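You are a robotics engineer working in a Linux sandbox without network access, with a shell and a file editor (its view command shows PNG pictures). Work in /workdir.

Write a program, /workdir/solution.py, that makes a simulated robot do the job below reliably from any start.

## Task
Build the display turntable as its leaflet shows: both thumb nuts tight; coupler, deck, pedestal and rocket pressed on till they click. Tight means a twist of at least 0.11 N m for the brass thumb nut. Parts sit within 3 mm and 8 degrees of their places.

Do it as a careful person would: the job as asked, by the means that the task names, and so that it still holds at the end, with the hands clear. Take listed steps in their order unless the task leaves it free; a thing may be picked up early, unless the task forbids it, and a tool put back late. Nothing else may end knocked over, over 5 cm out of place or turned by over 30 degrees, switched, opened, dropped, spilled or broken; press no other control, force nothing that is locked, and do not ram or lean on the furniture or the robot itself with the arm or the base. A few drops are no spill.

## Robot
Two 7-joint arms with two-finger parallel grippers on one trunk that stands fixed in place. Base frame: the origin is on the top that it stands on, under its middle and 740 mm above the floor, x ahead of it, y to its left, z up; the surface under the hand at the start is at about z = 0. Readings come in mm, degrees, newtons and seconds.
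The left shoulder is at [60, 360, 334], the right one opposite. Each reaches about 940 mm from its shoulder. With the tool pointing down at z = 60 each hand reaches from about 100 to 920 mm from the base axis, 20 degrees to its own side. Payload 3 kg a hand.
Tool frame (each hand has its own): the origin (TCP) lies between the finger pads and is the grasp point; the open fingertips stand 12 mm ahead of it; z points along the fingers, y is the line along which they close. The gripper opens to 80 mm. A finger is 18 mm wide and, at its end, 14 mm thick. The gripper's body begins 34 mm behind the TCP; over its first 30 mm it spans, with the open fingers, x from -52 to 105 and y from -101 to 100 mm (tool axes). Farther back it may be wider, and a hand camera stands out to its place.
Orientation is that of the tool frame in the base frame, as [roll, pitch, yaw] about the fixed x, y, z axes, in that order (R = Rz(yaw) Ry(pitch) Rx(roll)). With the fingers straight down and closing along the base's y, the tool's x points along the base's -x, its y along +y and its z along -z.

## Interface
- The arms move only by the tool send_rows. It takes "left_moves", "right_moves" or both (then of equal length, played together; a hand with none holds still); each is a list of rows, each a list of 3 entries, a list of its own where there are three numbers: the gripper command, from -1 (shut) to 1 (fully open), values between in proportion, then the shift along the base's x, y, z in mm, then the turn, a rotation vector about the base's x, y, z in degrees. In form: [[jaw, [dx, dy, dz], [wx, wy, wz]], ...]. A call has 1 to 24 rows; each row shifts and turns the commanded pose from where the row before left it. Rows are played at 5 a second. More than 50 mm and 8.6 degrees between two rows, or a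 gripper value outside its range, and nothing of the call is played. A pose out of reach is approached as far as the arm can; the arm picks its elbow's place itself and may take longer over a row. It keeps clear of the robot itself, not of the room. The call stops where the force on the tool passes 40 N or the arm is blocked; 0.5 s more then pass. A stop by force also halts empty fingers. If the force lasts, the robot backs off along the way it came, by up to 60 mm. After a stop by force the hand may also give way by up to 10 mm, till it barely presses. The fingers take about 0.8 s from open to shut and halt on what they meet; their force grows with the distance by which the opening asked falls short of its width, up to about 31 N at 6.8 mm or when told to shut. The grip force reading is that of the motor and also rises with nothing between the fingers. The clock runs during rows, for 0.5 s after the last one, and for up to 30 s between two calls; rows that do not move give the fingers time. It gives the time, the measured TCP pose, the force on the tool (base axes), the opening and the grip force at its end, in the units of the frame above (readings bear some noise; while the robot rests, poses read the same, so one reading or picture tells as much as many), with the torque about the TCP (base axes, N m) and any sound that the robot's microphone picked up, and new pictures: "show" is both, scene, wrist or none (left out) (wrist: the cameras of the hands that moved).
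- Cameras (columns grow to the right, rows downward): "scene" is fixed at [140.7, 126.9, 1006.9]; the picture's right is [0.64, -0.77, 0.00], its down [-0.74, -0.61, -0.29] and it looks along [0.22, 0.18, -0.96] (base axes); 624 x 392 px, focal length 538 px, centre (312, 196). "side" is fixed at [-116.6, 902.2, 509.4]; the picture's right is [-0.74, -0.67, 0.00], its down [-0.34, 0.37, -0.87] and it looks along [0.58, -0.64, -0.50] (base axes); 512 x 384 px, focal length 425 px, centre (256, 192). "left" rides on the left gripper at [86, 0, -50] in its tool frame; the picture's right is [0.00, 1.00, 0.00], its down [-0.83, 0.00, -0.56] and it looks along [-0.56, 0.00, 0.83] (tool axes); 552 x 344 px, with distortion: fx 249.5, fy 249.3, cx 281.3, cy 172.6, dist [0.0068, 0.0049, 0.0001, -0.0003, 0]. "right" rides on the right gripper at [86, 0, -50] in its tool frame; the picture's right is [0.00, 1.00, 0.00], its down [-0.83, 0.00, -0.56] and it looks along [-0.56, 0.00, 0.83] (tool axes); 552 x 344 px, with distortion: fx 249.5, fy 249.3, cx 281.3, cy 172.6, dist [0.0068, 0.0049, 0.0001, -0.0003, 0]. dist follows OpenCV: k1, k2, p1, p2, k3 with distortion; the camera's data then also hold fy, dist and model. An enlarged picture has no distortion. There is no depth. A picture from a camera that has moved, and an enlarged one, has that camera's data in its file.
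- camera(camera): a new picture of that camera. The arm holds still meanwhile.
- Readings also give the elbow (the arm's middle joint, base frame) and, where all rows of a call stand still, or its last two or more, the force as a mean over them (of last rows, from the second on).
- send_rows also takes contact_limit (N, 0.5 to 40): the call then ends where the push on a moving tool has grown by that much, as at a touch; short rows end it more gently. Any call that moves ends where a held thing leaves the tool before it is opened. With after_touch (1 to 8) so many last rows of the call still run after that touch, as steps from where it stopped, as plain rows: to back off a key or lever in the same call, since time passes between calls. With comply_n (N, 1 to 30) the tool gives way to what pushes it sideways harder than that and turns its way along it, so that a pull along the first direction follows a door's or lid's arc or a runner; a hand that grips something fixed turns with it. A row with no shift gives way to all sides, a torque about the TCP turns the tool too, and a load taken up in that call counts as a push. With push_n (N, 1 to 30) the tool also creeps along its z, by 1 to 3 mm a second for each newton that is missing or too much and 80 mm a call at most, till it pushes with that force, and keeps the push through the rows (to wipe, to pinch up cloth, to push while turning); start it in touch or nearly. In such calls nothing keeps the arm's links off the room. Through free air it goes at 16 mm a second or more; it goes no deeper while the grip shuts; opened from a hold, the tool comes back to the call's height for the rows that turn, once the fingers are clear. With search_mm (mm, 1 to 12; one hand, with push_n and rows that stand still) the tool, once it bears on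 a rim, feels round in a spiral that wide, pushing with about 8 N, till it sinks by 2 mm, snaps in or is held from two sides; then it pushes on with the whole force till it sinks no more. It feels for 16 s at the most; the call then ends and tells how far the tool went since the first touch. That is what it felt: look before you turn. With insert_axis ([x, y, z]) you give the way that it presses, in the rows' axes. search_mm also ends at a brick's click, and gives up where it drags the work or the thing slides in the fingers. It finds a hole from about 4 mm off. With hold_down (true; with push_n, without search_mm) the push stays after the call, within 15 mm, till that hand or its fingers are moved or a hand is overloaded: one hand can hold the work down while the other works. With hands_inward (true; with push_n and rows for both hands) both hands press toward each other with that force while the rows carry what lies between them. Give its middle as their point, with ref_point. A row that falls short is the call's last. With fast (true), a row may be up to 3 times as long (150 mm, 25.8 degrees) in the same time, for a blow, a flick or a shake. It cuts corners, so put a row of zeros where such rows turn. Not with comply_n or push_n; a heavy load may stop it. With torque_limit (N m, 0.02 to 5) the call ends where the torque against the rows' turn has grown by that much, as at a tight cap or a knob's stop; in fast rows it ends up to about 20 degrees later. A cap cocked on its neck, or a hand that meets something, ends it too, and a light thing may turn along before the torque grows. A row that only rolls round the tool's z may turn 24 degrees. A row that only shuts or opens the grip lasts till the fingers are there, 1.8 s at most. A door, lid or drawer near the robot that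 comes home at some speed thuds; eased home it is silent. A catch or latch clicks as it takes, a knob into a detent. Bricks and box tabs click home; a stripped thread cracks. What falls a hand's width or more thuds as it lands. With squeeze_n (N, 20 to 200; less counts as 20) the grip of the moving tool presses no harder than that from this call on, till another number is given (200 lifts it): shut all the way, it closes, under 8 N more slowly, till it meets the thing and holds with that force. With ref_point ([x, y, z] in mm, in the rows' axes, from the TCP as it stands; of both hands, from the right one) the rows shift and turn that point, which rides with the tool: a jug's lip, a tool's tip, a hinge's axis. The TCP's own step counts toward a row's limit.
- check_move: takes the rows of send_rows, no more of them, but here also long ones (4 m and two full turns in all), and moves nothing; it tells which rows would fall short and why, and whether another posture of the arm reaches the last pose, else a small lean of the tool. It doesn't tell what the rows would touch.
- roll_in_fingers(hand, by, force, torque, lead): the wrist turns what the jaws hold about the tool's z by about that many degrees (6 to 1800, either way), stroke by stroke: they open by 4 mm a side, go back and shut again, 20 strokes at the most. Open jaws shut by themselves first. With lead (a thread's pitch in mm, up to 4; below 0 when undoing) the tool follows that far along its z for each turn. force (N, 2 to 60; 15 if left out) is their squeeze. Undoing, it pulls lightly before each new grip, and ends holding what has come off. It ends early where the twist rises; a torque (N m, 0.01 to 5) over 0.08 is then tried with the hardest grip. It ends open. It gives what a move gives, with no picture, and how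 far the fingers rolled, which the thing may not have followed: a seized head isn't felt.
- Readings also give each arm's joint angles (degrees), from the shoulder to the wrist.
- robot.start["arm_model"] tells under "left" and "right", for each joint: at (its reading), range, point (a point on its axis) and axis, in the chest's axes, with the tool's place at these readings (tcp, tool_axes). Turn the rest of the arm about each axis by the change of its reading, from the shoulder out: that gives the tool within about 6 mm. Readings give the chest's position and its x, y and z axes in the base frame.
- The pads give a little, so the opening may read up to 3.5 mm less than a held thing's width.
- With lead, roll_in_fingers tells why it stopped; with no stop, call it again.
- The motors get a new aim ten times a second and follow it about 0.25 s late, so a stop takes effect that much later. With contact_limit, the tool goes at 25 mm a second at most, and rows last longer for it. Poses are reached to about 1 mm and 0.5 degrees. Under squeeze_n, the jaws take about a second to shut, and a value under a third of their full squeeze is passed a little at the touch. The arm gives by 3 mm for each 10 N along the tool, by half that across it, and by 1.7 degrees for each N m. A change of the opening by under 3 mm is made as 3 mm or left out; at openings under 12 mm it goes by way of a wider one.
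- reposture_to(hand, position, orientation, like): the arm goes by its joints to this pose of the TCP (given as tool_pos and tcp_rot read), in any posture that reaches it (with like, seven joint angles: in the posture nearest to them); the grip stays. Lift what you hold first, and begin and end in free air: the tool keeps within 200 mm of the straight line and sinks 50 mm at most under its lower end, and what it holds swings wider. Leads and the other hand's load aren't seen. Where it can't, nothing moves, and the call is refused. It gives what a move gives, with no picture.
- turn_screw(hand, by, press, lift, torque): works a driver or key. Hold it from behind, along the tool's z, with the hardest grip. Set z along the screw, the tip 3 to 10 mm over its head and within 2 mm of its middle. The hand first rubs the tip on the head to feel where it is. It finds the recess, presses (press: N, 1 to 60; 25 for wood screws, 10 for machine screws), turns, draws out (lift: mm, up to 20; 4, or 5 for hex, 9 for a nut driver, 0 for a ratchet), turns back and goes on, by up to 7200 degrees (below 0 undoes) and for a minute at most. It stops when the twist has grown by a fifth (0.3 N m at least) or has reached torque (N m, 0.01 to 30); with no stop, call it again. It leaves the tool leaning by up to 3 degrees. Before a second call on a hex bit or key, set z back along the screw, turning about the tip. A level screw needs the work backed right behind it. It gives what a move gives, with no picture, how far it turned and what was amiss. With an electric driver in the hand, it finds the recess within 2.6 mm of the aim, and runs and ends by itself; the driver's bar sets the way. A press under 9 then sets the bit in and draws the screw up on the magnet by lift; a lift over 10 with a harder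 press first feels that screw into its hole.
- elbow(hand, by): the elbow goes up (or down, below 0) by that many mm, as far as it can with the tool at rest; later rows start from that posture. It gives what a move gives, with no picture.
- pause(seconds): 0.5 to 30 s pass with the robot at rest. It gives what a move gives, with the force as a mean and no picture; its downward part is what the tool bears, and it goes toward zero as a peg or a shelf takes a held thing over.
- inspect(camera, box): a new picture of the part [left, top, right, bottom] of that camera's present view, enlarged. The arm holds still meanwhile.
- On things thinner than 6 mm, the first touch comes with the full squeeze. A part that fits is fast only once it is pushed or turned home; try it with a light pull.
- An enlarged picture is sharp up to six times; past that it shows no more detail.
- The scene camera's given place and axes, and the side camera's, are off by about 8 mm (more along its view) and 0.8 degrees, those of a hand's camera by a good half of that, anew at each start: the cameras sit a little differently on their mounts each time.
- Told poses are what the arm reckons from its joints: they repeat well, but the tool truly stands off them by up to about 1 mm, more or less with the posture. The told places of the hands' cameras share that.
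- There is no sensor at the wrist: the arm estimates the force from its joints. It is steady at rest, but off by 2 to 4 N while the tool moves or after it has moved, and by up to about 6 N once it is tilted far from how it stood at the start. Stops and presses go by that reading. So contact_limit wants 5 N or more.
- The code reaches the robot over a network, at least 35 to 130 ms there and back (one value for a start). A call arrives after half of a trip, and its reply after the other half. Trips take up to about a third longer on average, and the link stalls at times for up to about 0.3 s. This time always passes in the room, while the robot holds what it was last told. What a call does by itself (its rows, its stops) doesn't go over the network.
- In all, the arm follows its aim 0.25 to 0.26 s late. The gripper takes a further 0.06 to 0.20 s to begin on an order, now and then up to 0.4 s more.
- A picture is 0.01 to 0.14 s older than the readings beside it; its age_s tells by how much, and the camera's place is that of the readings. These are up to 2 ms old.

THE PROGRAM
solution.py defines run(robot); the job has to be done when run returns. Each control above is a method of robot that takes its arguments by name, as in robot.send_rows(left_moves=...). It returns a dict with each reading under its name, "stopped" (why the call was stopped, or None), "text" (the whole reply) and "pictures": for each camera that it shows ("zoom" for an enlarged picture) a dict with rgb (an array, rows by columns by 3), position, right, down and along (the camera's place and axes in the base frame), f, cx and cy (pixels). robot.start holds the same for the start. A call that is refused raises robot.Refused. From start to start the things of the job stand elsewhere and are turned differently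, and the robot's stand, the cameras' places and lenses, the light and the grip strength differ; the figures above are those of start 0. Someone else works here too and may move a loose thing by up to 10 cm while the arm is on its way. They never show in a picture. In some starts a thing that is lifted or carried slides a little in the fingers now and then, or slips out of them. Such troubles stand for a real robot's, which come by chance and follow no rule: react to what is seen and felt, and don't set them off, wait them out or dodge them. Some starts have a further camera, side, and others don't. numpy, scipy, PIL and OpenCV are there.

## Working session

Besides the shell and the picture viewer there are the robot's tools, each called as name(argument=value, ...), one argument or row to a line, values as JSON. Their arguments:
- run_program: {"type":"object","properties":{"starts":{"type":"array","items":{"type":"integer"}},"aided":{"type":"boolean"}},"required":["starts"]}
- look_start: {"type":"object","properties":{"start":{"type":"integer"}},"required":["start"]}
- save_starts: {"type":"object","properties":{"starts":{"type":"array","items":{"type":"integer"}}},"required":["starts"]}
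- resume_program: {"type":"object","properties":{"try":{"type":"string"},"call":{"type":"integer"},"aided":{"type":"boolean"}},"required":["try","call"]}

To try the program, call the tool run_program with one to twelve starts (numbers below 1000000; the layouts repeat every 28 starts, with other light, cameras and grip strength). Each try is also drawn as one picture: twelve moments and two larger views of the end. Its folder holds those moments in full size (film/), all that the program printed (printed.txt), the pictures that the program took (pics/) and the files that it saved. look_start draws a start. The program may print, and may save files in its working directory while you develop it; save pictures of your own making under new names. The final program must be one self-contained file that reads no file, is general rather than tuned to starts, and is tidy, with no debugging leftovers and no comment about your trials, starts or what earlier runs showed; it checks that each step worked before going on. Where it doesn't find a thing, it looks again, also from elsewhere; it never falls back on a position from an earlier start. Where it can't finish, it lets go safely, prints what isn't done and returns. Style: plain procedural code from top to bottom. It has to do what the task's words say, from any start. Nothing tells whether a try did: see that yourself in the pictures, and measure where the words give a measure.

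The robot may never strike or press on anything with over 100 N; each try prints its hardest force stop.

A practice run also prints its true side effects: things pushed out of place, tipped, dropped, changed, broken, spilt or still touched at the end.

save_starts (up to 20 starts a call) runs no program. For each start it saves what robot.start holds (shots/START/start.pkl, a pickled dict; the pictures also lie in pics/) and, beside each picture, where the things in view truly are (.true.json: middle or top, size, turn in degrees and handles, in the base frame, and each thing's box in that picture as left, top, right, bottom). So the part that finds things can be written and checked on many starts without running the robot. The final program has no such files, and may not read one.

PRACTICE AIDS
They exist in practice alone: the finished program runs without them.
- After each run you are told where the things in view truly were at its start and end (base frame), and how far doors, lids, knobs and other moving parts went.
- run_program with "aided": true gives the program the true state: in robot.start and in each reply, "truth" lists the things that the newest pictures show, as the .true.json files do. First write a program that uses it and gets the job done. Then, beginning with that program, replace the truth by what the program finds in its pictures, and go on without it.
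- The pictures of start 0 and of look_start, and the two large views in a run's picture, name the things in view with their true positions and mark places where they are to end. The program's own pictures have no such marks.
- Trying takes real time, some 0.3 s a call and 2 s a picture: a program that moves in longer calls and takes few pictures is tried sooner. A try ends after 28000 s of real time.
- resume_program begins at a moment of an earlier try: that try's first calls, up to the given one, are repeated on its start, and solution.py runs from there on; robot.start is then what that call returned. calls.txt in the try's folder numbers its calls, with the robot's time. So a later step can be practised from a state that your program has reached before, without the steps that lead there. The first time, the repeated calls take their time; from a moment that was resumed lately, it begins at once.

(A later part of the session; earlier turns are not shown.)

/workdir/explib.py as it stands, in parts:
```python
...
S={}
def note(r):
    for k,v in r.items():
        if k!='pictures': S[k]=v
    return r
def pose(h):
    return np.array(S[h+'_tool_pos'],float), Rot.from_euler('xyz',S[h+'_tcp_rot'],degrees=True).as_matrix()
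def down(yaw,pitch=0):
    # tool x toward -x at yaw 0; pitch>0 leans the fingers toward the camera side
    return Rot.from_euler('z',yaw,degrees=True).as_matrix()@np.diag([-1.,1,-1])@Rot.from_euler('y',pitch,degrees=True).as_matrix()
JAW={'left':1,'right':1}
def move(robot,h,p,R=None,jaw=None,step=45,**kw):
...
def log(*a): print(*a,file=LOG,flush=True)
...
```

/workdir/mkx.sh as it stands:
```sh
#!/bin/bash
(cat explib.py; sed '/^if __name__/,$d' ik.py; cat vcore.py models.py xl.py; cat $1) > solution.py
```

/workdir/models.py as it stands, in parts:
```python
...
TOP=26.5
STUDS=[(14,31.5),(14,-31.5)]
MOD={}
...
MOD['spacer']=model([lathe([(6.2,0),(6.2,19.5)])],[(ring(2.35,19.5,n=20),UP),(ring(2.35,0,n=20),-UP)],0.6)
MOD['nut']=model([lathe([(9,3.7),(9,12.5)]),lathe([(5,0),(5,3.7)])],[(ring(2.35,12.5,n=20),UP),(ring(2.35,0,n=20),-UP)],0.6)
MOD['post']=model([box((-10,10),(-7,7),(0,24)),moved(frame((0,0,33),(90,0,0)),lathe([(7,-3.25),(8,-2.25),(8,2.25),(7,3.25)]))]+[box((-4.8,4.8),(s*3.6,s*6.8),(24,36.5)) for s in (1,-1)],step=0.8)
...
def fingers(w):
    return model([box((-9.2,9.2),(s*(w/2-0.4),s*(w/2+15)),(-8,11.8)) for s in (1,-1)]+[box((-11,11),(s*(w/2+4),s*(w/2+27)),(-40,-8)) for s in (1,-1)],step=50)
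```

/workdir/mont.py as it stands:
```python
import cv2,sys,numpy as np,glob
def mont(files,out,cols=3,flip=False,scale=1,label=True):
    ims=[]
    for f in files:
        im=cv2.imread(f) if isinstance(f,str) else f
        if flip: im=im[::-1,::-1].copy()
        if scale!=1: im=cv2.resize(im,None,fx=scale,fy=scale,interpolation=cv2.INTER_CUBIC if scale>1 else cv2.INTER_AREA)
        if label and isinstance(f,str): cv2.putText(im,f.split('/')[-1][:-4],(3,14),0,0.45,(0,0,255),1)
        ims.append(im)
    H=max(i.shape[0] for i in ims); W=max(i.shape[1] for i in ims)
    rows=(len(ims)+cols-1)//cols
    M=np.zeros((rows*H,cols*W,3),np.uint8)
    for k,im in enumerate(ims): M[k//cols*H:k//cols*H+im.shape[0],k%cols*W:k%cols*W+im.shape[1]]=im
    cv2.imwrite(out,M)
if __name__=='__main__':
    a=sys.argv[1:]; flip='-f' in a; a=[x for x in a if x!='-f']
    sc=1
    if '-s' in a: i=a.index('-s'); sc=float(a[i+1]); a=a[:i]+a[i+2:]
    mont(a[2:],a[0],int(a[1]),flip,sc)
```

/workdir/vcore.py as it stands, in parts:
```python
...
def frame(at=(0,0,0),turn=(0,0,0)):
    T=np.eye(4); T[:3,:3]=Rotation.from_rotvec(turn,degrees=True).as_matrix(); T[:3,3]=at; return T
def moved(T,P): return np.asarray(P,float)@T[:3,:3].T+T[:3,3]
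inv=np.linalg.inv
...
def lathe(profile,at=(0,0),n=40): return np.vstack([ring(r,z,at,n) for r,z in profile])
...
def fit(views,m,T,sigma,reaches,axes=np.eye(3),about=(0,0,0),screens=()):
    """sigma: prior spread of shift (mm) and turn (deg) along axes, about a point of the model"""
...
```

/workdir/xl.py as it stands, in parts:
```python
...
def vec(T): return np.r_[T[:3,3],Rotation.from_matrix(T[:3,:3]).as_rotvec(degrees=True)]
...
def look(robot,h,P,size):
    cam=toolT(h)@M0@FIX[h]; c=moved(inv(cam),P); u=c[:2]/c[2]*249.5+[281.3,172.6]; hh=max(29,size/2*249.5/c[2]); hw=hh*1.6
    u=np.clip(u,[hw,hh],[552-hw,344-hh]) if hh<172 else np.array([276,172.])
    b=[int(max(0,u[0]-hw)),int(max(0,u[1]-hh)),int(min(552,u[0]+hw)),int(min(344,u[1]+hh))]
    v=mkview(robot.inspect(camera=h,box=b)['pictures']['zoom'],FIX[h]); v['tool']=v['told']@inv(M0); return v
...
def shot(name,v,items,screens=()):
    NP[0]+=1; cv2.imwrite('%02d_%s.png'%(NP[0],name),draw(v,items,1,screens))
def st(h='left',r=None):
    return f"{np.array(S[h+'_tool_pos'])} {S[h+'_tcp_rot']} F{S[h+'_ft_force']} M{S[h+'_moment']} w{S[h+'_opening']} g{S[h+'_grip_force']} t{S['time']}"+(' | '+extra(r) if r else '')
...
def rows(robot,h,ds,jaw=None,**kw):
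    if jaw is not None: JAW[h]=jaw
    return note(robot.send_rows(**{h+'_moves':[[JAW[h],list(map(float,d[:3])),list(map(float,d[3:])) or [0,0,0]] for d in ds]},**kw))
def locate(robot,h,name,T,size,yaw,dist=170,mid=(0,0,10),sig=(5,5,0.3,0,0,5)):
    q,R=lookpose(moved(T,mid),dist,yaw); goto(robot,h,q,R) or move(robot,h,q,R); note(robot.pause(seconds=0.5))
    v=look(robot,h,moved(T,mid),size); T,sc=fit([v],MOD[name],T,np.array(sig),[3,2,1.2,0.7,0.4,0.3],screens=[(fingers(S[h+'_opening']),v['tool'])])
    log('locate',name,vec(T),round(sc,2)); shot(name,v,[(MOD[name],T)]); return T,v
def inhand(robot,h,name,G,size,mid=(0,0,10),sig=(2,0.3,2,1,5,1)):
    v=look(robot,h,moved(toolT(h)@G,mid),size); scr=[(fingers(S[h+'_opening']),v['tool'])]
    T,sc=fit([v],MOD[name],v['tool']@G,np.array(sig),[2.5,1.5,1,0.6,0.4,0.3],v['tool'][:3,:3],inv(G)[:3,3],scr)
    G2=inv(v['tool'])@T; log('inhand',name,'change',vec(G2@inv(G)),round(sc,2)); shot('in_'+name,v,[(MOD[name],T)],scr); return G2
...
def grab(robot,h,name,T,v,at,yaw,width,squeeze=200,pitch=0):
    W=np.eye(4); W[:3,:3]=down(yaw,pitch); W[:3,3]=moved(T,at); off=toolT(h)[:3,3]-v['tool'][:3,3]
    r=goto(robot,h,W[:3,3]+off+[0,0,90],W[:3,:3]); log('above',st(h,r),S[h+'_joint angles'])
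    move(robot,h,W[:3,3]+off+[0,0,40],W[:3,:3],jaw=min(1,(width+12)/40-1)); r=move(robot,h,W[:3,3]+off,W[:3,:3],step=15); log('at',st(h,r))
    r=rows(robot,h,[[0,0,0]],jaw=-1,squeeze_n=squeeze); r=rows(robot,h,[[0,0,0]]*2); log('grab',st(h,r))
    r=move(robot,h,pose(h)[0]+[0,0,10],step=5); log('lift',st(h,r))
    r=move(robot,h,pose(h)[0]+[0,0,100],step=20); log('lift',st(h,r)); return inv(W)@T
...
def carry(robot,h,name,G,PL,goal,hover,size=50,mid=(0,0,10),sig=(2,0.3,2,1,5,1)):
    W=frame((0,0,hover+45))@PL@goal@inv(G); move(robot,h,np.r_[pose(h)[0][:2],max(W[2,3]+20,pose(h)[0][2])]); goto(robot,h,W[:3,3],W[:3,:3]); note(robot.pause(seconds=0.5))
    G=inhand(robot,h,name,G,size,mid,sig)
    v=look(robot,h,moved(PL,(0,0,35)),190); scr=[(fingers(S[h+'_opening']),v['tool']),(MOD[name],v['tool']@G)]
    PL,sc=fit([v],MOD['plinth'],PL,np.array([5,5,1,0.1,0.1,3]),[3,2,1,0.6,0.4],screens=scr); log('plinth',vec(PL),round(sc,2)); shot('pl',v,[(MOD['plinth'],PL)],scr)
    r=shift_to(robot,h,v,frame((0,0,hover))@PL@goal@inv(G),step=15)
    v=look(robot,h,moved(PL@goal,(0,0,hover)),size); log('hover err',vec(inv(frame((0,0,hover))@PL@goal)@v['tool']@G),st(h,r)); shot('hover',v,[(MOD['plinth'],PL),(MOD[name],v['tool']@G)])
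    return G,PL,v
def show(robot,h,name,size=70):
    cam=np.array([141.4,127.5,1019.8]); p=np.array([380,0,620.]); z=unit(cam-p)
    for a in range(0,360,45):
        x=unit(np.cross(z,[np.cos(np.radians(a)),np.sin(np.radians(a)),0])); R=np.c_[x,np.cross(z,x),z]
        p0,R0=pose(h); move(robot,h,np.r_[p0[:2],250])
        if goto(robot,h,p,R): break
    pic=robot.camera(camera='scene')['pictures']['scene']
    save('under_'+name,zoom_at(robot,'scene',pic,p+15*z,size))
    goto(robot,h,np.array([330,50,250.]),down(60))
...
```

View /workdir/v/m.png

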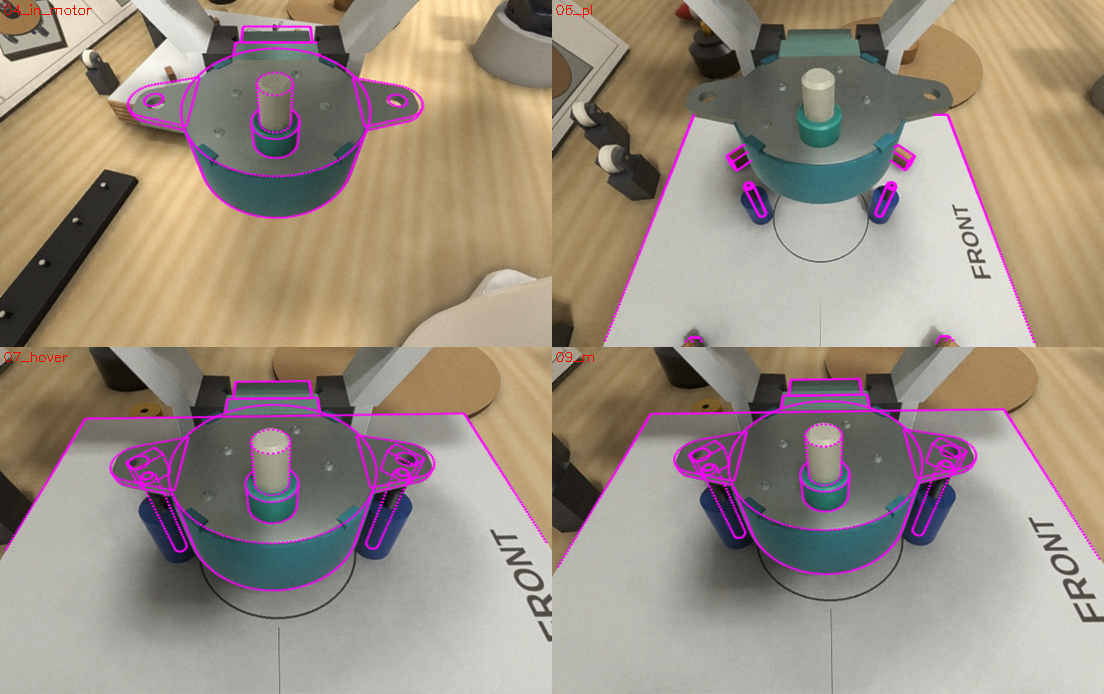

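```bash
cd /workdir
tail -1 runs/015_start26/calls.txt; cat > e3.py <<'E'
def run(robot):
    note(robot.start); h='right'
    rows(robot,h,[[0,0,0]],jaw=-0.1); move(robot,h,pose(h)[0]+[0,0,100],step=15); rows(robot,h,[[0,0,0]],jaw=1)
    PL=frame((290.7,120.4,-0.3),(0,0,-90.15))
    Q,v=locate(robot,h,'motor',PL@frame((14,0,TOP+1.5)),100,-20,200,(8,0,15),sig=(2,2,2,0,0,2))
    P=frame((364,1,0))
    for j in range(2): P,v=locate(robot,h,'nut',P,40,60,180)
    G=grab(robot,h,'nut',P,v,(0,0,16),0,18)
    show(robot,h,'nut',50)
    goal=inv(PL)@frame(moved(PL,(*STUDS[0],47.5)),(0,0,0))
    G,PL,v=carry(robot,h,'nut',G,PL,goal,12,40,(0,0,6))
    r=rows(robot,h,[[0,0,-1.5]]*10,contact_limit=6); log('down',st(h,r))
    G=inhand(robot,h,'nut',G,40,(0,0,6)); v=look(robot,h,moved(PL@goal,(0,0,12)),50); log('err',vec(inv(PL@goal)@v['tool']@G))
    r=rows(robot,h,[[0,0,0]]*3,push_n=5); log('push',st(h,r))
    log(r['text'])
E
./mkx.sh e3.py
```

```text
117 104.5 s inspect
```

resume_program(
  try="015_start26",
  call=117,
)

```text
start 26: the program ran to its end; ended at 153 s after 35 calls; force stops 1, the hardest at 51 N; side effects: tt base is still touched; picture: runs/016_start26/film.png
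truly, at the start (base frame, mm): square turntable plinth middle [290.0, 120.0, 28.0], turned -90.0 degrees; teal gear motor middle [204.0, 287.0, 18.0], turned -74.0 degrees; nylon spacer middle [426.0, 386.0, 10.0], turned 93.0 degrees; nylon spacer middle [385.0, 270.0, 10.0], turned -149.0 degrees; roller post middle [378.0, 379.0, 21.0], turned -93.0 degrees; roller post middle [422.0, 168.0, 21.0], turned -78.0 degrees; roller post middle [445.0, 37.0, 21.0], turned -68.0 degrees; roller post middle [411.0, 74.0, 21.0], turned -83.0 degrees; brass thumb nut middle [364.0, 1.0, 7.0], turned -84.0 degrees; brass thumb nut middle [426.0, 332.0, 7.0], turned -22.0 degrees; cross coupler middle [229.0, 405.0, 13.0], turned -153.0 degrees; round card deck middle [211.0, -76.0, 10.0], turned 93.0 degrees; round pedestal middle [391.0, -66.0, 21.0], turned 81.0 degrees; model rocket middle [419.0, -149.0, 15.0], turned -7.0 degrees; turntable leaflet middle [584.0, 120.0, 133.0], turned -90.0 degrees; pin rack middle [340.0, 325.0, 7.0], turned -90.0 degrees
truly, at the end (base frame, mm): square turntable plinth middle [290.0, 120.0, 28.0], turned -90.0 degrees; teal gear motor middle [291.0, 95.0, 46.0], turned -90.0 degrees; nylon spacer middle [322.0, 107.0, 37.0], turned 55.0 degrees; nylon spacer middle [259.0, 106.0, 37.0], turned 146.0 degrees; roller post middle [378.0, 379.0, 21.0], turned -93.0 degrees; roller post middle [422.0, 168.0, 21.0], turned -78.0 degrees; roller post middle [445.0, 37.0, 21.0], turned -68.0 degrees; roller post middle [411.0, 74.0, 21.0], turned -83.0 degrees; brass thumb nut middle [364.0, 1.0, 7.0], turned -84.0 degrees; brass thumb nut middle [426.0, 332.0, 7.0], turned -22.0 degrees; cross coupler middle [229.0, 405.0, 13.0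], turned -153.0 degrees; round card deck middle [211.0, -76.0, 10.0], turned 93.0 degrees; round pedestal middle [391.0, -66.0, 21.0], turned 81.0 degrees; model rocket middle [419.0, -149.0, 15.0], turned -7.0 degrees; pin rack middle [340.0, 325.0, 7.0], turned -90.0 degrees; turntable leaflet middle [584.0, 120.0, 133.0], turned -90.0 degrees
STOP stopped in row 3 (right hand): the force on the tool passed its limit at 51 N (the readings are from after the stop); the commanded pose is now the measured one
```

```bash
cd /workdir; cat runs/016_start26/log.txt | cut -c1-330; ls runs/016_start26/*.png | tr '\n' ' '; cat runs/016_start26/calls.txt | tail -36 | tr '\n' ';'; python3 mont.py v/m.png 3 -f -s 0.8 runs/016_start26/0[2-7]_*.png runs/016_start26/under_nut.png
```

```text
locate motor [291.48 106.47  27.69   0.     0.   -90.15] 0.55
locate nut [363.87   1.55  -0.03  -0.    -0.    -0.21] 0.69
locate nut [363.86   1.58  -0.06  -0.    -0.    -0.31] 0.7
above [363.9   1.  106. ] [-180.0, 0.2, -179.9] F[-1.3, 0.9, 0.6] M[-0.07, -0.05, -0.03] w80.0 g0.0 t125.6 |  [50.8, 12.0, -0.9, 143.0, 0.2, 24.9, 49.8]
at [363.9   2.1  38.4] [178.5, -0.1, -179.8] F[0.2, -0.8, 2.6] M[0.17, 0.05, -0.13] w30.2 g0.0 t128.3 | stops so far: 1, the hardest at 51 N; stopped in row 3 (right hand): the force on the tool passed its limit at 51 N (the readings are from after the stop); the commanded pose is now the measured one STOP stopped in row 3 (righ
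grab [363.8   2.2  38.4] [179.1, 0.1, -179.8] F[0.6, 0.8, -0.3] M[0.07, 0.14, -0.13] w0.0 g27.2 t130.3 | stops so far: 1, the hardest at 51 N
lift [363.9   2.3  48.5] [179.1, 0.1, -179.8] F[-0.1, 0.8, -0.9] M[0.12, 0.04, -0.16] w0.0 g27.2 t131.2 | stops so far: 1, the hardest at 51 N
lift [363.2   1.3 148.3] [179.1, 0.1, -179.8] F[-0.4, 0.1, -0.9] M[0.06, 0.05, 0.06] w0.0 g27.9 t132.8 | stops so far: 1, the hardest at 51 N
inhand nut change [-0.72  0.01 -0.89 -0.02 -1.89 -0.  ] 0
plinth [290.77 120.26  -0.15   0.06  -0.14 -90.13] 0.89
hover err [-0.61  0.38  0.49 -0.05 -0.46  0.1 ] [320.5 106.3  74.6] [-179.9, -1.4, -179.6] F[-0.4, 0.1, 0.2] M[0.16, 0.04, 0.0] w0.0 g27.3 t149.5 | stops so far: 1, the hardest at 51 N
down [320.9 106.3  68.8] [-179.8, -1.9, -179.6] F[-0.5, 0.8, 1.9] M[0.08, 0.2, -0.03] w0.0 g27.6 t151.4 | stops so far: 1, the hardest at 51 N; stopped in row 6 (right hand): the force on the tool changed by as much as was asked; the commanded pose now lies on the row's line, as far along as the tool got STOP stopped in row 6 (r
inhand nut change [-0. -0. -0.  0.  0. -0.] 0
err [-0.59  0.47  6.85 -0.21  0.04  0.08]
push [321.1 106.5  68.8] [-179.8, -1.9, -179.6] F[-1.3, -0.5, 6.7] M[0.07, 0.2, -0.02] w0.0 g27.6 t152.7 | stops so far: 1, the hardest at 51 N
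time: 152.7
left_tool_pos: [379.7, 599.0, 350.5]
left_tcp_rot: [-179.7, 0.6, 139.7]
left_ft_force: [-0.8, 1.4, -0.2]
left_mean force: [-0.85, 1.4, -0.2]
left_moment: [-0.09, -0.16, 0.08]
left_opening: 80.0
left_grip_force: 0.0
left_joint angles: [47.6, -75.4, -59.2, 137.3, -56.6, 98.3, -28.7]
left_elbow: [-86.0, 625.9, 455.1]
right_tool_pos: [321.1, 106.5, 68.8]
right_tcp_rot: [-179.8, -1.9, -179.6]
right_ft_force: [-1.3, -0.5, 6.7]
right_mean force: [-1.09, -0.23, 5.27]
right_moment: [0.07, 0.2, -0.02]
right_opening: 0.0
right_grip_force: 27.6
right_joint angles: [59.5, 24.9, 1.1, 129.1, 2.4, 27.2, 57.9]
right_elbow: [164.1, -180.1, 586.1]
right joints allow a turn about the tool's z of: [100.0, -310.0]
chest position: [0.1, 0.3, 334.0]
chest axes: [[1.0, 0.0, 0.0001], [0.0, 1.0, 0.0], [-0.0001, 0.0, 1.0]]
stops so far: 1, the hardest at 51 N
runs/016_start26/01_motor.png runs/016_start26/02_nut.png runs/016_start26/03_nut.png runs/016_start26/04_in_nut.png runs/016_start26/05_pl.png runs/016_start26/06_hover.png runs/016_start26/07_in_nut.png runs/016_start26/film.png runs/016_start26/under_nut.png 117 104.5 s inspect;118 105.5 s send_rows;119 107.5 s send_rows;120 108.6 s send_rows;121 116.2 s reposture_to;122 117.2 s pause;123 117.3 s inspect;124 120.4 s reposture_to;125 121.4 s pause;126 121.5 s inspect;127 122.3 s reposture_to;128 123.4 s pause;129 123.4 s inspect;130 125.6 s reposture_to;131 127.1 s send_rows;132 128.3 s send_rows;133 129.3 s send_rows;134 130.3 s send_rows;135 131.2 s send_rows;136 132.8 s send_rows;137 134.0 s send_rows;138 139.4 s reposture_to;139 139.5 s camera;140 139.6 s inspect;141 143.8 s reposture_to;142 144.6 s send_rows;143 146.8 s reposture_to;144 147.9 s pause;145 148.0 s inspect;146 148.1 s inspect;147 149.5 s send_rows;148 149.5 s inspect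;149 151.4 s send_rows;150 151.5 s inspect;151 151.5 s inspect;152 152.7 s send_rows;
```

View /workdir/v/m.png

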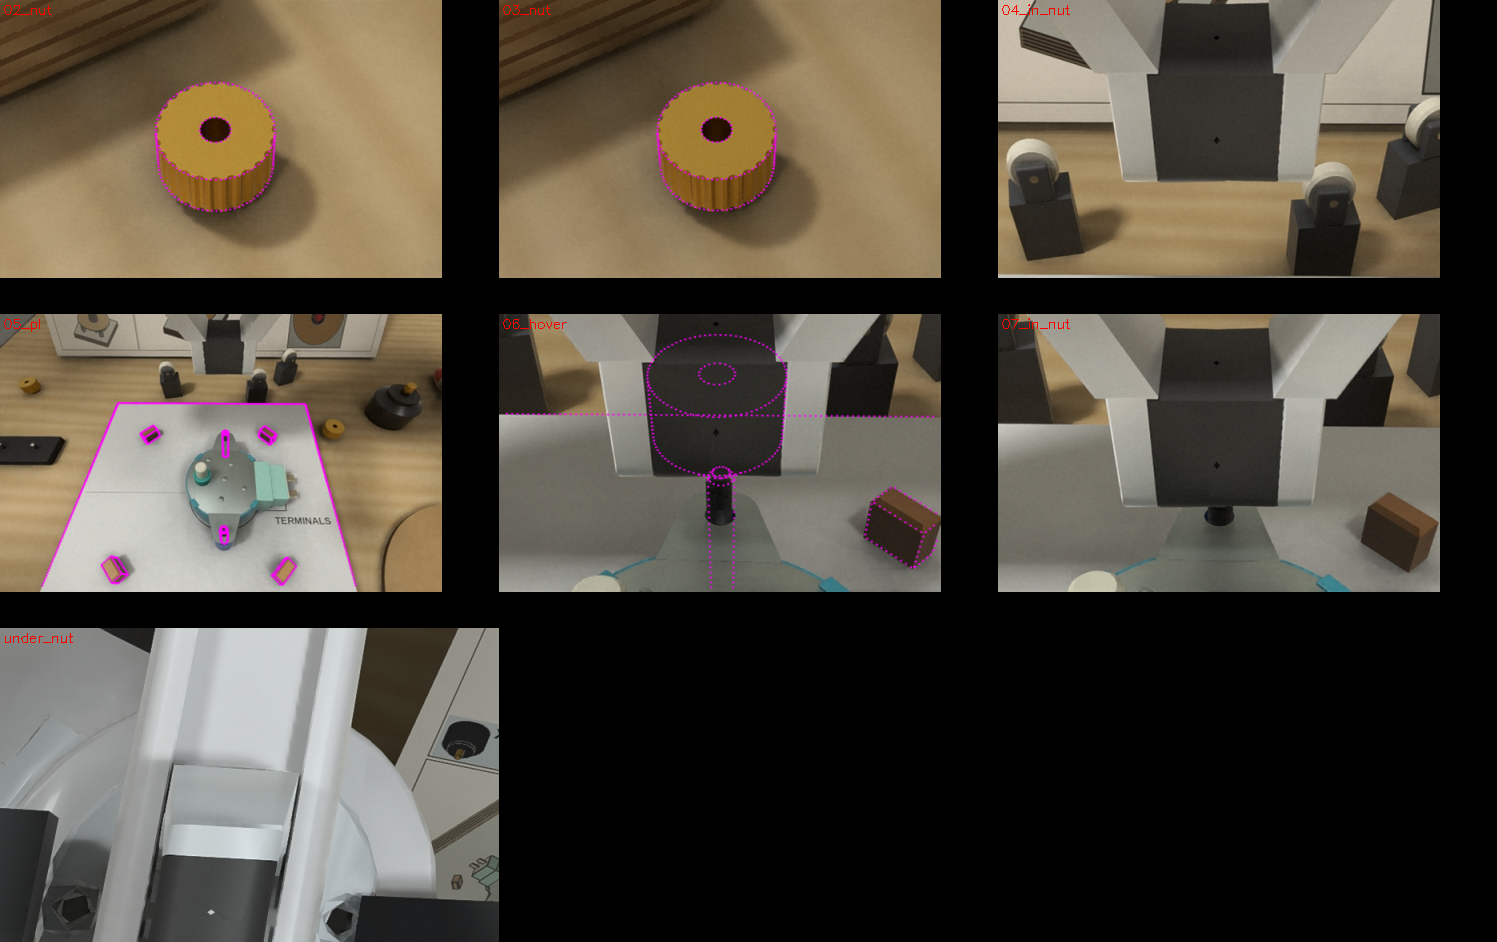

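```bash
cd /workdir; sed -i "s/save('under_'+name,zoom_at(robot,'scene',pic,p+15\*z,size))/save('under_'+name,zoom_at(robot,'scene',pic,p+15*z,size+30))/; s/r=move(robot,h,W\[:3,3\]+off,W\[:3,:3\],step=15); log('at'/r=move(robot,h,W[:3,3]+off,W[:3,:3],step=15,contact_limit=10); log('at'/" xl.py
python3 - <<'E'
s=open('e3.py').read()
a=s.index("    rows(robot,h,[[0,0,0]],jaw=-0.1)"); b=s.index("    PL=frame(")
s=s[:a]+s[b:]
s=s.replace("    Q,v=locate(robot,h,'motor',PL@frame((14,0,TOP+1.5)),100,-20,200,(8,0,15),sig=(2,2,2,0,0,2))\n","").replace("for j in range(2): P,v","P,v").replace("(0,0,16),0,18)","(0,0,16),90,18)").replace("47.5)),(0,0,0))","47.5)),(0,0,0))")
open('e3.py','w').write(s)
E
./mkx.sh e3.py
```

```text
(no output)
```

resume_program(
  try="016_start26",
  call=129,
)

```text
start 26: the program ran to its end; ended at 157 s after 30 calls; force stops 0; side effects: tt nut0 is still touched; picture: runs/017_start26/film.png
truly, at the start (base frame, mm): square turntable plinth middle [290.0, 120.0, 28.0], turned -90.0 degrees; teal gear motor middle [204.0, 287.0, 18.0], turned -74.0 degrees; nylon spacer middle [426.0, 386.0, 10.0], turned 93.0 degrees; nylon spacer middle [385.0, 270.0, 10.0], turned -149.0 degrees; roller post middle [378.0, 379.0, 21.0], turned -93.0 degrees; roller post middle [422.0, 168.0, 21.0], turned -78.0 degrees; roller post middle [445.0, 37.0, 21.0], turned -68.0 degrees; roller post middle [411.0, 74.0, 21.0], turned -83.0 degrees; brass thumb nut middle [364.0, 1.0, 7.0], turned -84.0 degrees; brass thumb nut middle [426.0, 332.0, 7.0], turned -22.0 degrees; cross coupler middle [229.0, 405.0, 13.0], turned -153.0 degrees; round card deck middle [211.0, -76.0, 10.0], turned 93.0 degrees; round pedestal middle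 [391.0, -66.0, 21.0], turned 81.0 degrees; model rocket middle [419.0, -149.0, 15.0], turned -7.0 degrees; turntable leaflet middle [584.0, 120.0, 133.0], turned -90.0 degrees; pin rack middle [340.0, 325.0, 7.0], turned -90.0 degrees
truly, at the end (base frame, mm): square turntable plinth middle [291.0, 120.0, 28.0], turned -90.0 degrees; teal gear motor middle [291.0, 95.0, 46.0], turned -90.0 degrees; nylon spacer middle [322.0, 107.0, 37.0], turned 55.0 degrees; nylon spacer middle [259.0, 106.0, 37.0], turned 146.0 degrees; roller post middle [378.0, 379.0, 21.0], turned -93.0 degrees; roller post middle [422.0, 168.0, 21.0], turned -78.0 degrees; roller post middle [445.0, 37.0, 21.0], turned -68.0 degrees; roller post middle [411.0, 74.0, 21.0], turned -83.0 degrees; brass thumb nut middle [322.0, 106.0, 59.0], turned -76.0 degrees; brass thumb nut middle [426.0, 332.0, 7.0], turned -22.0 degrees; cross coupler middle [229.0, 405.0, 13.0], turned -153.0 degrees; round card deck middle [211.0, -76.0, 10.0], turned 93.0 degrees; round pedestal middle [391.0, -66.0, 21.0], turned 81.0 degrees; model rocket middle [419.0, -149.0, 15.0], turned -7.0 degrees; pin rack middle [340.0, 325.0, 7.0], turned -90.0 degrees; turntable leaflet middle [584.0, 120.0, 133.0], turned -90.0 degrees
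```

```bash
cd /workdir; head -12 runs/017_start26/log.txt | cut -c1-260; tail -1 runs/017_start26/calls.txt; python3 mont.py v/m.png 2 -f -s 0.9 runs/017_start26/0[245]_*.png runs/017_start26/under_nut.png
```

```text
locate nut [363.77   1.6   -0.08  -0.    -0.     0.13] 0.68
above [363.8   1.3 105. ] [179.7, 0.0, -90.1] F[-1.0, -1.0, 0.5] M[-0.03, 0.06, -0.05] w80.0 g0.1 t126.8 |  [46.2, 12.2, 3.5, 142.8, -1.2, 25.2, -39.2]
at [364.    0.8  15.7] [-179.8, 0.1, -90.1] F[0.0, 0.6, 2.1] M[0.0, 0.15, 0.03] w30.3 g0.0 t130.5 | 
grab [364.1   0.8  15.8] [-179.8, 0.1, -90.1] F[0.1, 0.7, 2.2] M[0.0, 0.16, 0.01] w16.9 g37.3 t132.4 | 
lift [363.9   0.9  25.9] [-179.8, 0.1, -90.1] F[0.1, -0.4, -0.5] M[0.08, 0.21, -0.12] w16.9 g37.4 t133.4 | 
lift [363.5   1.3 125.7] [-179.8, 0.0, -90.1] F[-0.1, 0.5, -0.7] M[0.17, 0.04, -0.16] w16.9 g36.8 t135.1 | 
refused [380.   0. 620.] [  13.32    4.11   17.27  127.28  130.47  139.29 -152.  ] it found no way there; nothing moved
refused [380.   0. 620.] [  32.61    3.89   -2.31  127.47  132.06  140.21 -108.  ] it found no way there; nothing moved
refused [330.  50. 250.] [ 46.14  -3.5   10.46 135.74   0.86  47.71  -4.  ] it found no way there; nothing moved
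inhand nut change [-0.26  0.   -0.9  -0.06  1.45 -0.02] 0.66
plinth [290.76 120.65  -0.44   0.09  -0.   -90.12] 0.85
hover err [-0.14  0.22 -0.16  0.02 -0.1   0.37] [322.  106.1  73.9] [-179.9, 1.6, -89.7] F[-0.1, 0.9, 0.2] M[-0.11, 0.09, 0.11] w16.8 g36.8 t153.5 | 
156 156.8 s send_rows
```

View /workdir/v/m.png

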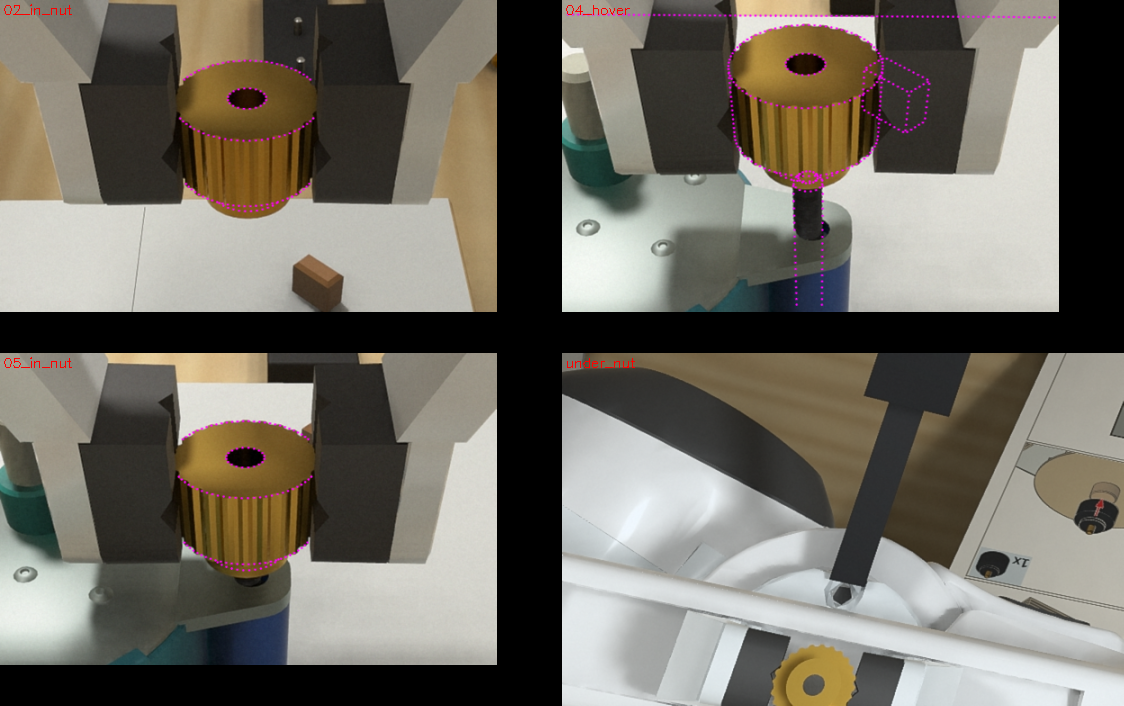

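```bash
cd /workdir; sed -n '13,15p' runs/017_start26/log.txt | cut -c1-250; grep -E '^(down|err|push|inhand)' runs/017_start26/log.txt | cut -c1-200; python3 - <<'E'
s=open('models.py').read()
s=s.replace("lathe([(5,0),(5,3.7)])]","lathe([(6,0),(6,3.7)])]")
open('models.py','w').write(s)
E
cat > e4.py <<'E'
def run(robot):
    note(robot.start); h='right'; JAW[h]=-1
    PL=frame((290.7,120.4,-0.3),(0,0,-90.15)); N=frame(moved(PL,(*STUDS[0],52.5)))
    for k in range(8):
        r=note(robot.roll_in_fingers(hand=h,by=720,force=20,torque=0.16,lead=0.7)); log('roll',st(h,r))
        v=look(robot,h,moved(N,(0,0,6)),50); scr=[(fingers(S[h+'_opening']),v['tool'])]
        N,sc=fit([v],MOD['nut'],N,np.array([0.3,0.3,3,0,0,0]),[2,1,0.5,0.3],screens=scr); log('  nut',vec(N),sc); shot('n',v,[(MOD['nut'],N)],scr)
        if 'twist' in r['text']: break
E
./mkx.sh e4.py
```

```text
down [321.9 106.2  66.7] [-179.9, 1.6, -89.8] F[-0.1, 1.1, 1.0] M[-0.06, 0.04, 0.12] w16.8 g36.7 t155.4 | stopped in row 6 (right hand): the force on the tool changed by as much as was asked; the commanded pose now lies on the row's line, as far alon
inhand nut change [ 0.08 -0.   -0.15 -0.04  1.07 -0.02] 0.66
err [ 0.04 -0.04  5.19 -1.04 -0.08  0.34]
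inhand nut change [-0.26  0.   -0.9  -0.06  1.45 -0.02] 0.66
down [321.9 106.2  66.7] [-179.9, 1.6, -89.8] F[-0.1, 1.1, 1.0] M[-0.06, 0.04, 0.12] w16.8 g36.7 t155.4 | stopped in row 6 (right hand): the force on the tool changed by as much as was asked; the comm
inhand nut change [ 0.08 -0.   -0.15 -0.04  1.07 -0.02] 0.66
err [ 0.04 -0.04  5.19 -1.04 -0.08  0.34]
push [321.9 106.2  66.7] [-179.9, 1.6, -89.8] F[-1.0, -0.8, 5.8] M[-0.08, 0.07, 0.14] w16.8 g36.9 t156.8 | 
```

resume_program(
  try="017_start26",
  call=156,
  aided=true,
)

```text
start 26: the program ran to its end; ended at 358 s after 8 calls; force stops 0; side effects: none; picture: runs/018_start26/film.png
truly, at the start (base frame, mm): square turntable plinth middle [290.0, 120.0, 28.0], turned -90.0 degrees; teal gear motor middle [204.0, 287.0, 18.0], turned -74.0 degrees; nylon spacer middle [426.0, 386.0, 10.0], turned 93.0 degrees; nylon spacer middle [385.0, 270.0, 10.0], turned -149.0 degrees; roller post middle [378.0, 379.0, 21.0], turned -93.0 degrees; roller post middle [422.0, 168.0, 21.0], turned -78.0 degrees; roller post middle [445.0, 37.0, 21.0], turned -68.0 degrees; roller post middle [411.0, 74.0, 21.0], turned -83.0 degrees; brass thumb nut middle [364.0, 1.0, 7.0], turned -84.0 degrees; brass thumb nut middle [426.0, 332.0, 7.0], turned -22.0 degrees; cross coupler middle [229.0, 405.0, 13.0], turned -153.0 degrees; round card deck middle [211.0, -76.0, 10.0], turned 93.0 degrees; round pedestal middle [391.0, -66.0, 21.0], turned 81.0 degrees; model rocket middle [419.0, -149.0, 15.0], turned -7.0 degrees; turntable leaflet middle [584.0, 120.0, 133.0], turned -90.0 degrees; pin rack middle [340.0, 325.0, 7.0], turned -90.0 degrees
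truly, at the end (base frame, mm): square turntable plinth middle [294.0, 116.0, 28.0], turned -91.0 degrees; teal gear motor middle [293.0, 91.0, 46.0], turned -91.0 degrees; nylon spacer middle [325.0, 102.0, 37.0], turned 55.0 degrees; nylon spacer middle [262.0, 103.0, 37.0], turned 146.0 degrees; roller post middle [378.0, 379.0, 21.0], turned -93.0 degrees; roller post middle [422.0, 168.0, 21.0], turned -78.0 degrees; roller post middle [445.0, 37.0, 21.0], turned -68.0 degrees; roller post middle [411.0, 74.0, 21.0], turned -83.0 degrees; brass thumb nut middle [325.0, 102.0, 55.0], turned -90.0 degrees; brass thumb nut middle [426.0, 332.0, 7.0], turned -22.0 degrees; cross coupler middle [229.0, 405.0, 13.0], turned -153.0 degrees; round card deck middle [211.0, -76.0, 10.0], turned 93.0 degrees; round pedestal middle [391.0, -66.0, 21.0], turned 81.0 degrees; model rocket middle [419.0, -149.0, 15.0], turned -7.0 degrees; pin rack middle [340.0, 325.0, 7.0], turned -90.0 degrees; turntable leaflet middle [584.0, 120.0, 133.0], turned -90.0 degrees
```

```bash
cd /workdir; cat runs/018_start26/log.txt | cut -c1-520; python3 mont.py v/m.png 2 -f -s 0.8 runs/018_start26/0*_n.png
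```

```text
roll [324.4 106.4  66.7] [-179.2, 1.5, -90.7] F[0.4, 0.8, 0.0] M[0.14, 0.04, 0.07] w27.9 g0.1 t204.6 | fingers rolled: 720.0; strokes: 6
  nut [322.25 106.31  52.07   0.    -0.     0.  ] 0.15604876236377177
roll [324.3 104.4  64.4] [-178.9, 1.2, -91.4] F[-1.4, 0.3, 0.4] M[0.12, 0.09, 0.07] w27.9 g0.0 t254.4 | fingers rolled: 720.0; strokes: 6
  nut [322.13 106.31  51.89   0.    -0.     0.  ] 0.14558707201009713
roll [325.2 102.1  62. ] [-178.5, 1.1, -92.0] F[-0.5, 0.4, -0.4] M[0.03, 0.03, -0.01] w28.1 g0.1 t304.1 | fingers rolled: 720.0; strokes: 6
  nut [322.16 106.33  51.66   0.    -0.     0.  ] 0.15971757875622677
roll [325.2 102.   61.9] [179.4, -2.1, 41.3] F[0.2, 0.4, 0.1] M[0.04, 0.18, -0.13] w28.1 g0.1 t357.9 | fingers rolled: 218.0; strokes: 7; stopped: the twist at the wrist rose to the torque asked for STOP the twist at the wrist rose to the torque asked for
  nut [322.11 106.38  51.12   0.    -0.     0.  ] 0.17017639872947085
```

View /workdir/v/m.png

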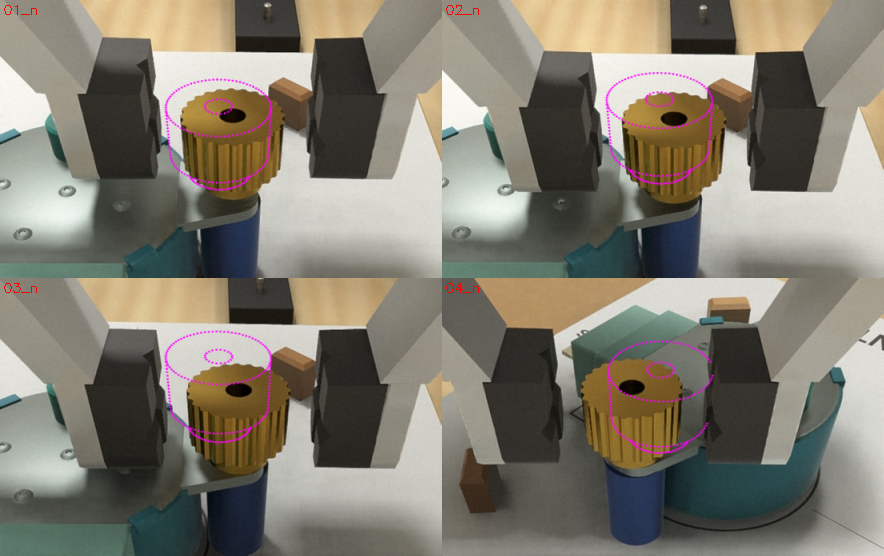

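```bash
cd /workdir
tail -1 runs/018_start26/calls.txt; cat > e5.py <<'E'
def tr(r): return [(t['name'].split()[-1],t['centre'],t['yaw']) for t in r.get('truth',[]) if t['name'].split()[-1] in('nut','plinth')]
def run(robot):
    note(robot.start); h='right'; JAW[h]=-0.3
    log(tr(robot.camera(camera=h)))
    for tq in (0.12,0.16,0.16,0.2,0.25,0.32,0.45):
        r=note(robot.roll_in_fingers(hand=h,by=60,force=20,torque=tq,lead=0.7)); log('roll',tq,st(h,r))
        log(tr(robot.camera(camera=h)))
E
./mkx.sh e5.py
```

```text
164 357.9 s inspect
```

resume_program(
  try="018_start26",
  call=164,
  aided=true,
)

```text
start 26: the program ran to its end; ended at 428 s after 15 calls; force stops 0; side effects: tt motor is still touched; picture: runs/019_start26/film.png
truly, at the start (base frame, mm): square turntable plinth middle [290.0, 120.0, 28.0], turned -90.0 degrees; teal gear motor middle [204.0, 287.0, 18.0], turned -74.0 degrees; nylon spacer middle [426.0, 386.0, 10.0], turned 93.0 degrees; nylon spacer middle [385.0, 270.0, 10.0], turned -149.0 degrees; roller post middle [378.0, 379.0, 21.0], turned -93.0 degrees; roller post middle [422.0, 168.0, 21.0], turned -78.0 degrees; roller post middle [445.0, 37.0, 21.0], turned -68.0 degrees; roller post middle [411.0, 74.0, 21.0], turned -83.0 degrees; brass thumb nut middle [364.0, 1.0, 7.0], turned -84.0 degrees; brass thumb nut middle [426.0, 332.0, 7.0], turned -22.0 degrees; cross coupler middle [229.0, 405.0, 13.0], turned -153.0 degrees; round card deck middle [211.0, -76.0, 10.0], turned 93.0 degrees; round pedestal middle [391.0, -66.0, 21.0], turned 81.0 degrees; model rocket middle [419.0, -149.0, 15.0], turned -7.0 degrees; turntable leaflet middle [584.0, 120.0, 133.0], turned -90.0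 degrees; pin rack middle [340.0, 325.0, 7.0], turned -90.0 degrees
truly, at the end (base frame, mm): square turntable plinth middle [294.0, 116.0, 28.0], turned -91.0 degrees; teal gear motor middle [293.0, 90.0, 46.0], turned -91.0 degrees; nylon spacer middle [325.0, 102.0, 37.0], turned 55.0 degrees; nylon spacer middle [262.0, 102.0, 37.0], turned 146.0 degrees; roller post middle [378.0, 379.0, 21.0], turned -93.0 degrees; roller post middle [422.0, 168.0, 21.0], turned -78.0 degrees; roller post middle [445.0, 37.0, 21.0], turned -68.0 degrees; roller post middle [411.0, 74.0, 21.0], turned -83.0 degrees; brass thumb nut middle [325.0, 102.0, 55.0], turned -91.0 degrees; brass thumb nut middle [426.0, 332.0, 7.0], turned -22.0 degrees; cross coupler middle [229.0, 405.0, 13.0], turned -153.0 degrees; round card deck middle [211.0, -76.0, 10.0], turned 93.0 degrees; round pedestal middle [391.0, -66.0, 21.0], turned 81.0 degrees; model rocket middle [419.0, -149.0, 15.0], turned -7.0 degrees; pin rack middle [340.0, 325.0, 7.0], turned -90.0 degrees; turntable leaflet middle [584.0, 120.0, 133.0], turned -90.0 degrees
```

```bash
cd /workdir; cat runs/019_start26/log.txt | cut -c1-420
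```

```text
[('plinth', [294.0, 116.0, 28.0], -91.0), ('nut', [325.0, 102.0, 55.0], -90.0), ('nut', [426.0, 332.0, 7.0], -22.0)]
roll 0.12 [325.2 102.   61.7] [-179.7, -2.0, 13.4] F[0.0, 0.0, 0.0] M[-0.05, -0.02, 0.01] w27.9 g0.1 t370.6 | fingers rolled: 22.0; strokes: 2; stopped: the twist at the wrist rose to the torque asked for STOP the twist at the wrist rose to the torque asked for
[('plinth', [294.0, 116.0, 28.0], -91.0), ('nut', [325.0, 102.0, 55.0], -90.0), ('nut', [426.0, 332.0, 7.0], -22.0)]
roll 0.16 [324.9 101.8  62. ] [-178.2, -0.8, -46.6] F[-1.1, 0.1, 0.5] M[0.05, -0.02, 0.15] w28.1 g0.1 t378.5 | fingers rolled: 60.0; strokes: 1
[('plinth', [294.0, 116.0, 28.0], -91.0), ('nut', [325.0, 102.0, 55.0], -90.0), ('nut', [426.0, 332.0, 7.0], -22.0)]
roll 0.16 [324.8 101.6  61.9] [-178.2, 1.2, -106.8] F[0.4, 0.9, -0.5] M[-0.01, 0.35, 0.05] w28.1 g0.0 t386.5 | fingers rolled: 60.0; strokes: 1
[('plinth', [294.0, 116.0, 28.0], -91.0), ('nut', [325.0, 102.0, 55.0], -90.0), ('nut', [426.0, 332.0, 7.0], -22.0)]
roll 0.2 [324.7 101.7  61.7] [179.9, 2.2, -166.7] F[0.3, 0.0, -0.1] M[0.12, 0.11, -0.12] w28.1 g0.0 t394.1 | fingers rolled: 60.0; strokes: 1
[('plinth', [294.0, 116.0, 28.0], -91.0), ('nut', [325.0, 102.0, 55.0], -91.0), ('nut', [426.0, 332.0, 7.0], -22.0)]
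roll 0.25 [325.2 101.5  61.7] [178.4, 0.7, 133.4] F[-0.5, 0.2, -0.9] M[0.18, 0.12, -0.09] w28.1 g0.1 t400.6 | fingers rolled: 60.0; strokes: 1
[('plinth', [294.0, 116.0, 28.0], -91.0), ('nut', [325.0, 102.0, 55.0], -91.0), ('nut', [426.0, 332.0, 7.0], -22.0)]
roll 0.32 [325.6 101.2  61.4] [178.6, 0.7, 134.1] F[-1.0, 0.0, 0.2] M[0.29, 0.1, 0.1] w28.1 g0.0 t414.6 | fingers rolled: 60.0; strokes: 2
[('plinth', [294.0, 116.0, 28.0], -91.0), ('nut', [325.0, 102.0, 55.0], -91.0), ('nut', [426.0, 332.0, 7.0], -22.0)]
roll 0.45 [325.6 101.2  61.3] [178.8, 1.0, 135.5] F[-0.9, -1.4, 1.8] M[0.15, 0.02, 0.13] w28.1 g0.1 t428.2 | fingers rolled: 60.0; strokes: 2
[('plinth', [294.0, 116.0, 28.0], -91.0), ('nut', [325.0, 102.0, 55.0], -91.0), ('nut', [426.0, 332.0, 7.0], -22.0)]
```

```bash
cd /workdir
cat > e6.py <<'E'
def tr(r): return [(t['name'].split()[-1],t['centre'],t['yaw']) for t in r.get('truth',[]) if t['name'].split()[-1] in('nut','plinth')][:2]
def mz(robot,h,d,n):
    out=[]
    for k in range(n):
        r=rows(robot,h,[[0,0,0,0,0,d],[0,0,0]]); out.append(S[h+'_moment'][2])
    return out
def run(robot):
    note(robot.start); h='right'; JAW[h]=-0.3
    p,R=pose(h); move(robot,h,p,down(np.degrees(np.arctan2(R[1,0],R[0,0]))-180))
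    log('open -',mz(robot,h,-3,4),'open +',mz(robot,h,3,4))
    for sq in (200,20):
        rows(robot,h,[[0,0,0]],jaw=-1,squeeze_n=sq); r=rows(robot,h,[[0,0,0]]); log(st(h,r))
        log(sq,'shut -',mz(robot,h,-3,6),tr(robot.camera(camera=h)))
        rows(robot,h,[[0,0,0]],jaw=-0.3); rows(robot,h,[[0,0,0,0,0,6]]*3)
    rows(robot,h,[[0,0,0]],jaw=-1,squeeze_n=200)
    log('undo',mz(robot,h,3,6),tr(robot.camera(camera=h)))
    log('undo',mz(robot,h,8,3),tr(robot.camera(camera=h)))
    for tl in (0.05,0.1,0.15):
        r=rows(robot,h,[[0,0,0,0,0,-5]]*12,torque_limit=tl); log(tl,st(h,r),tr(robot.camera(camera=h)))
E
./mkx.sh e6.py
```

```text
(no output)
```

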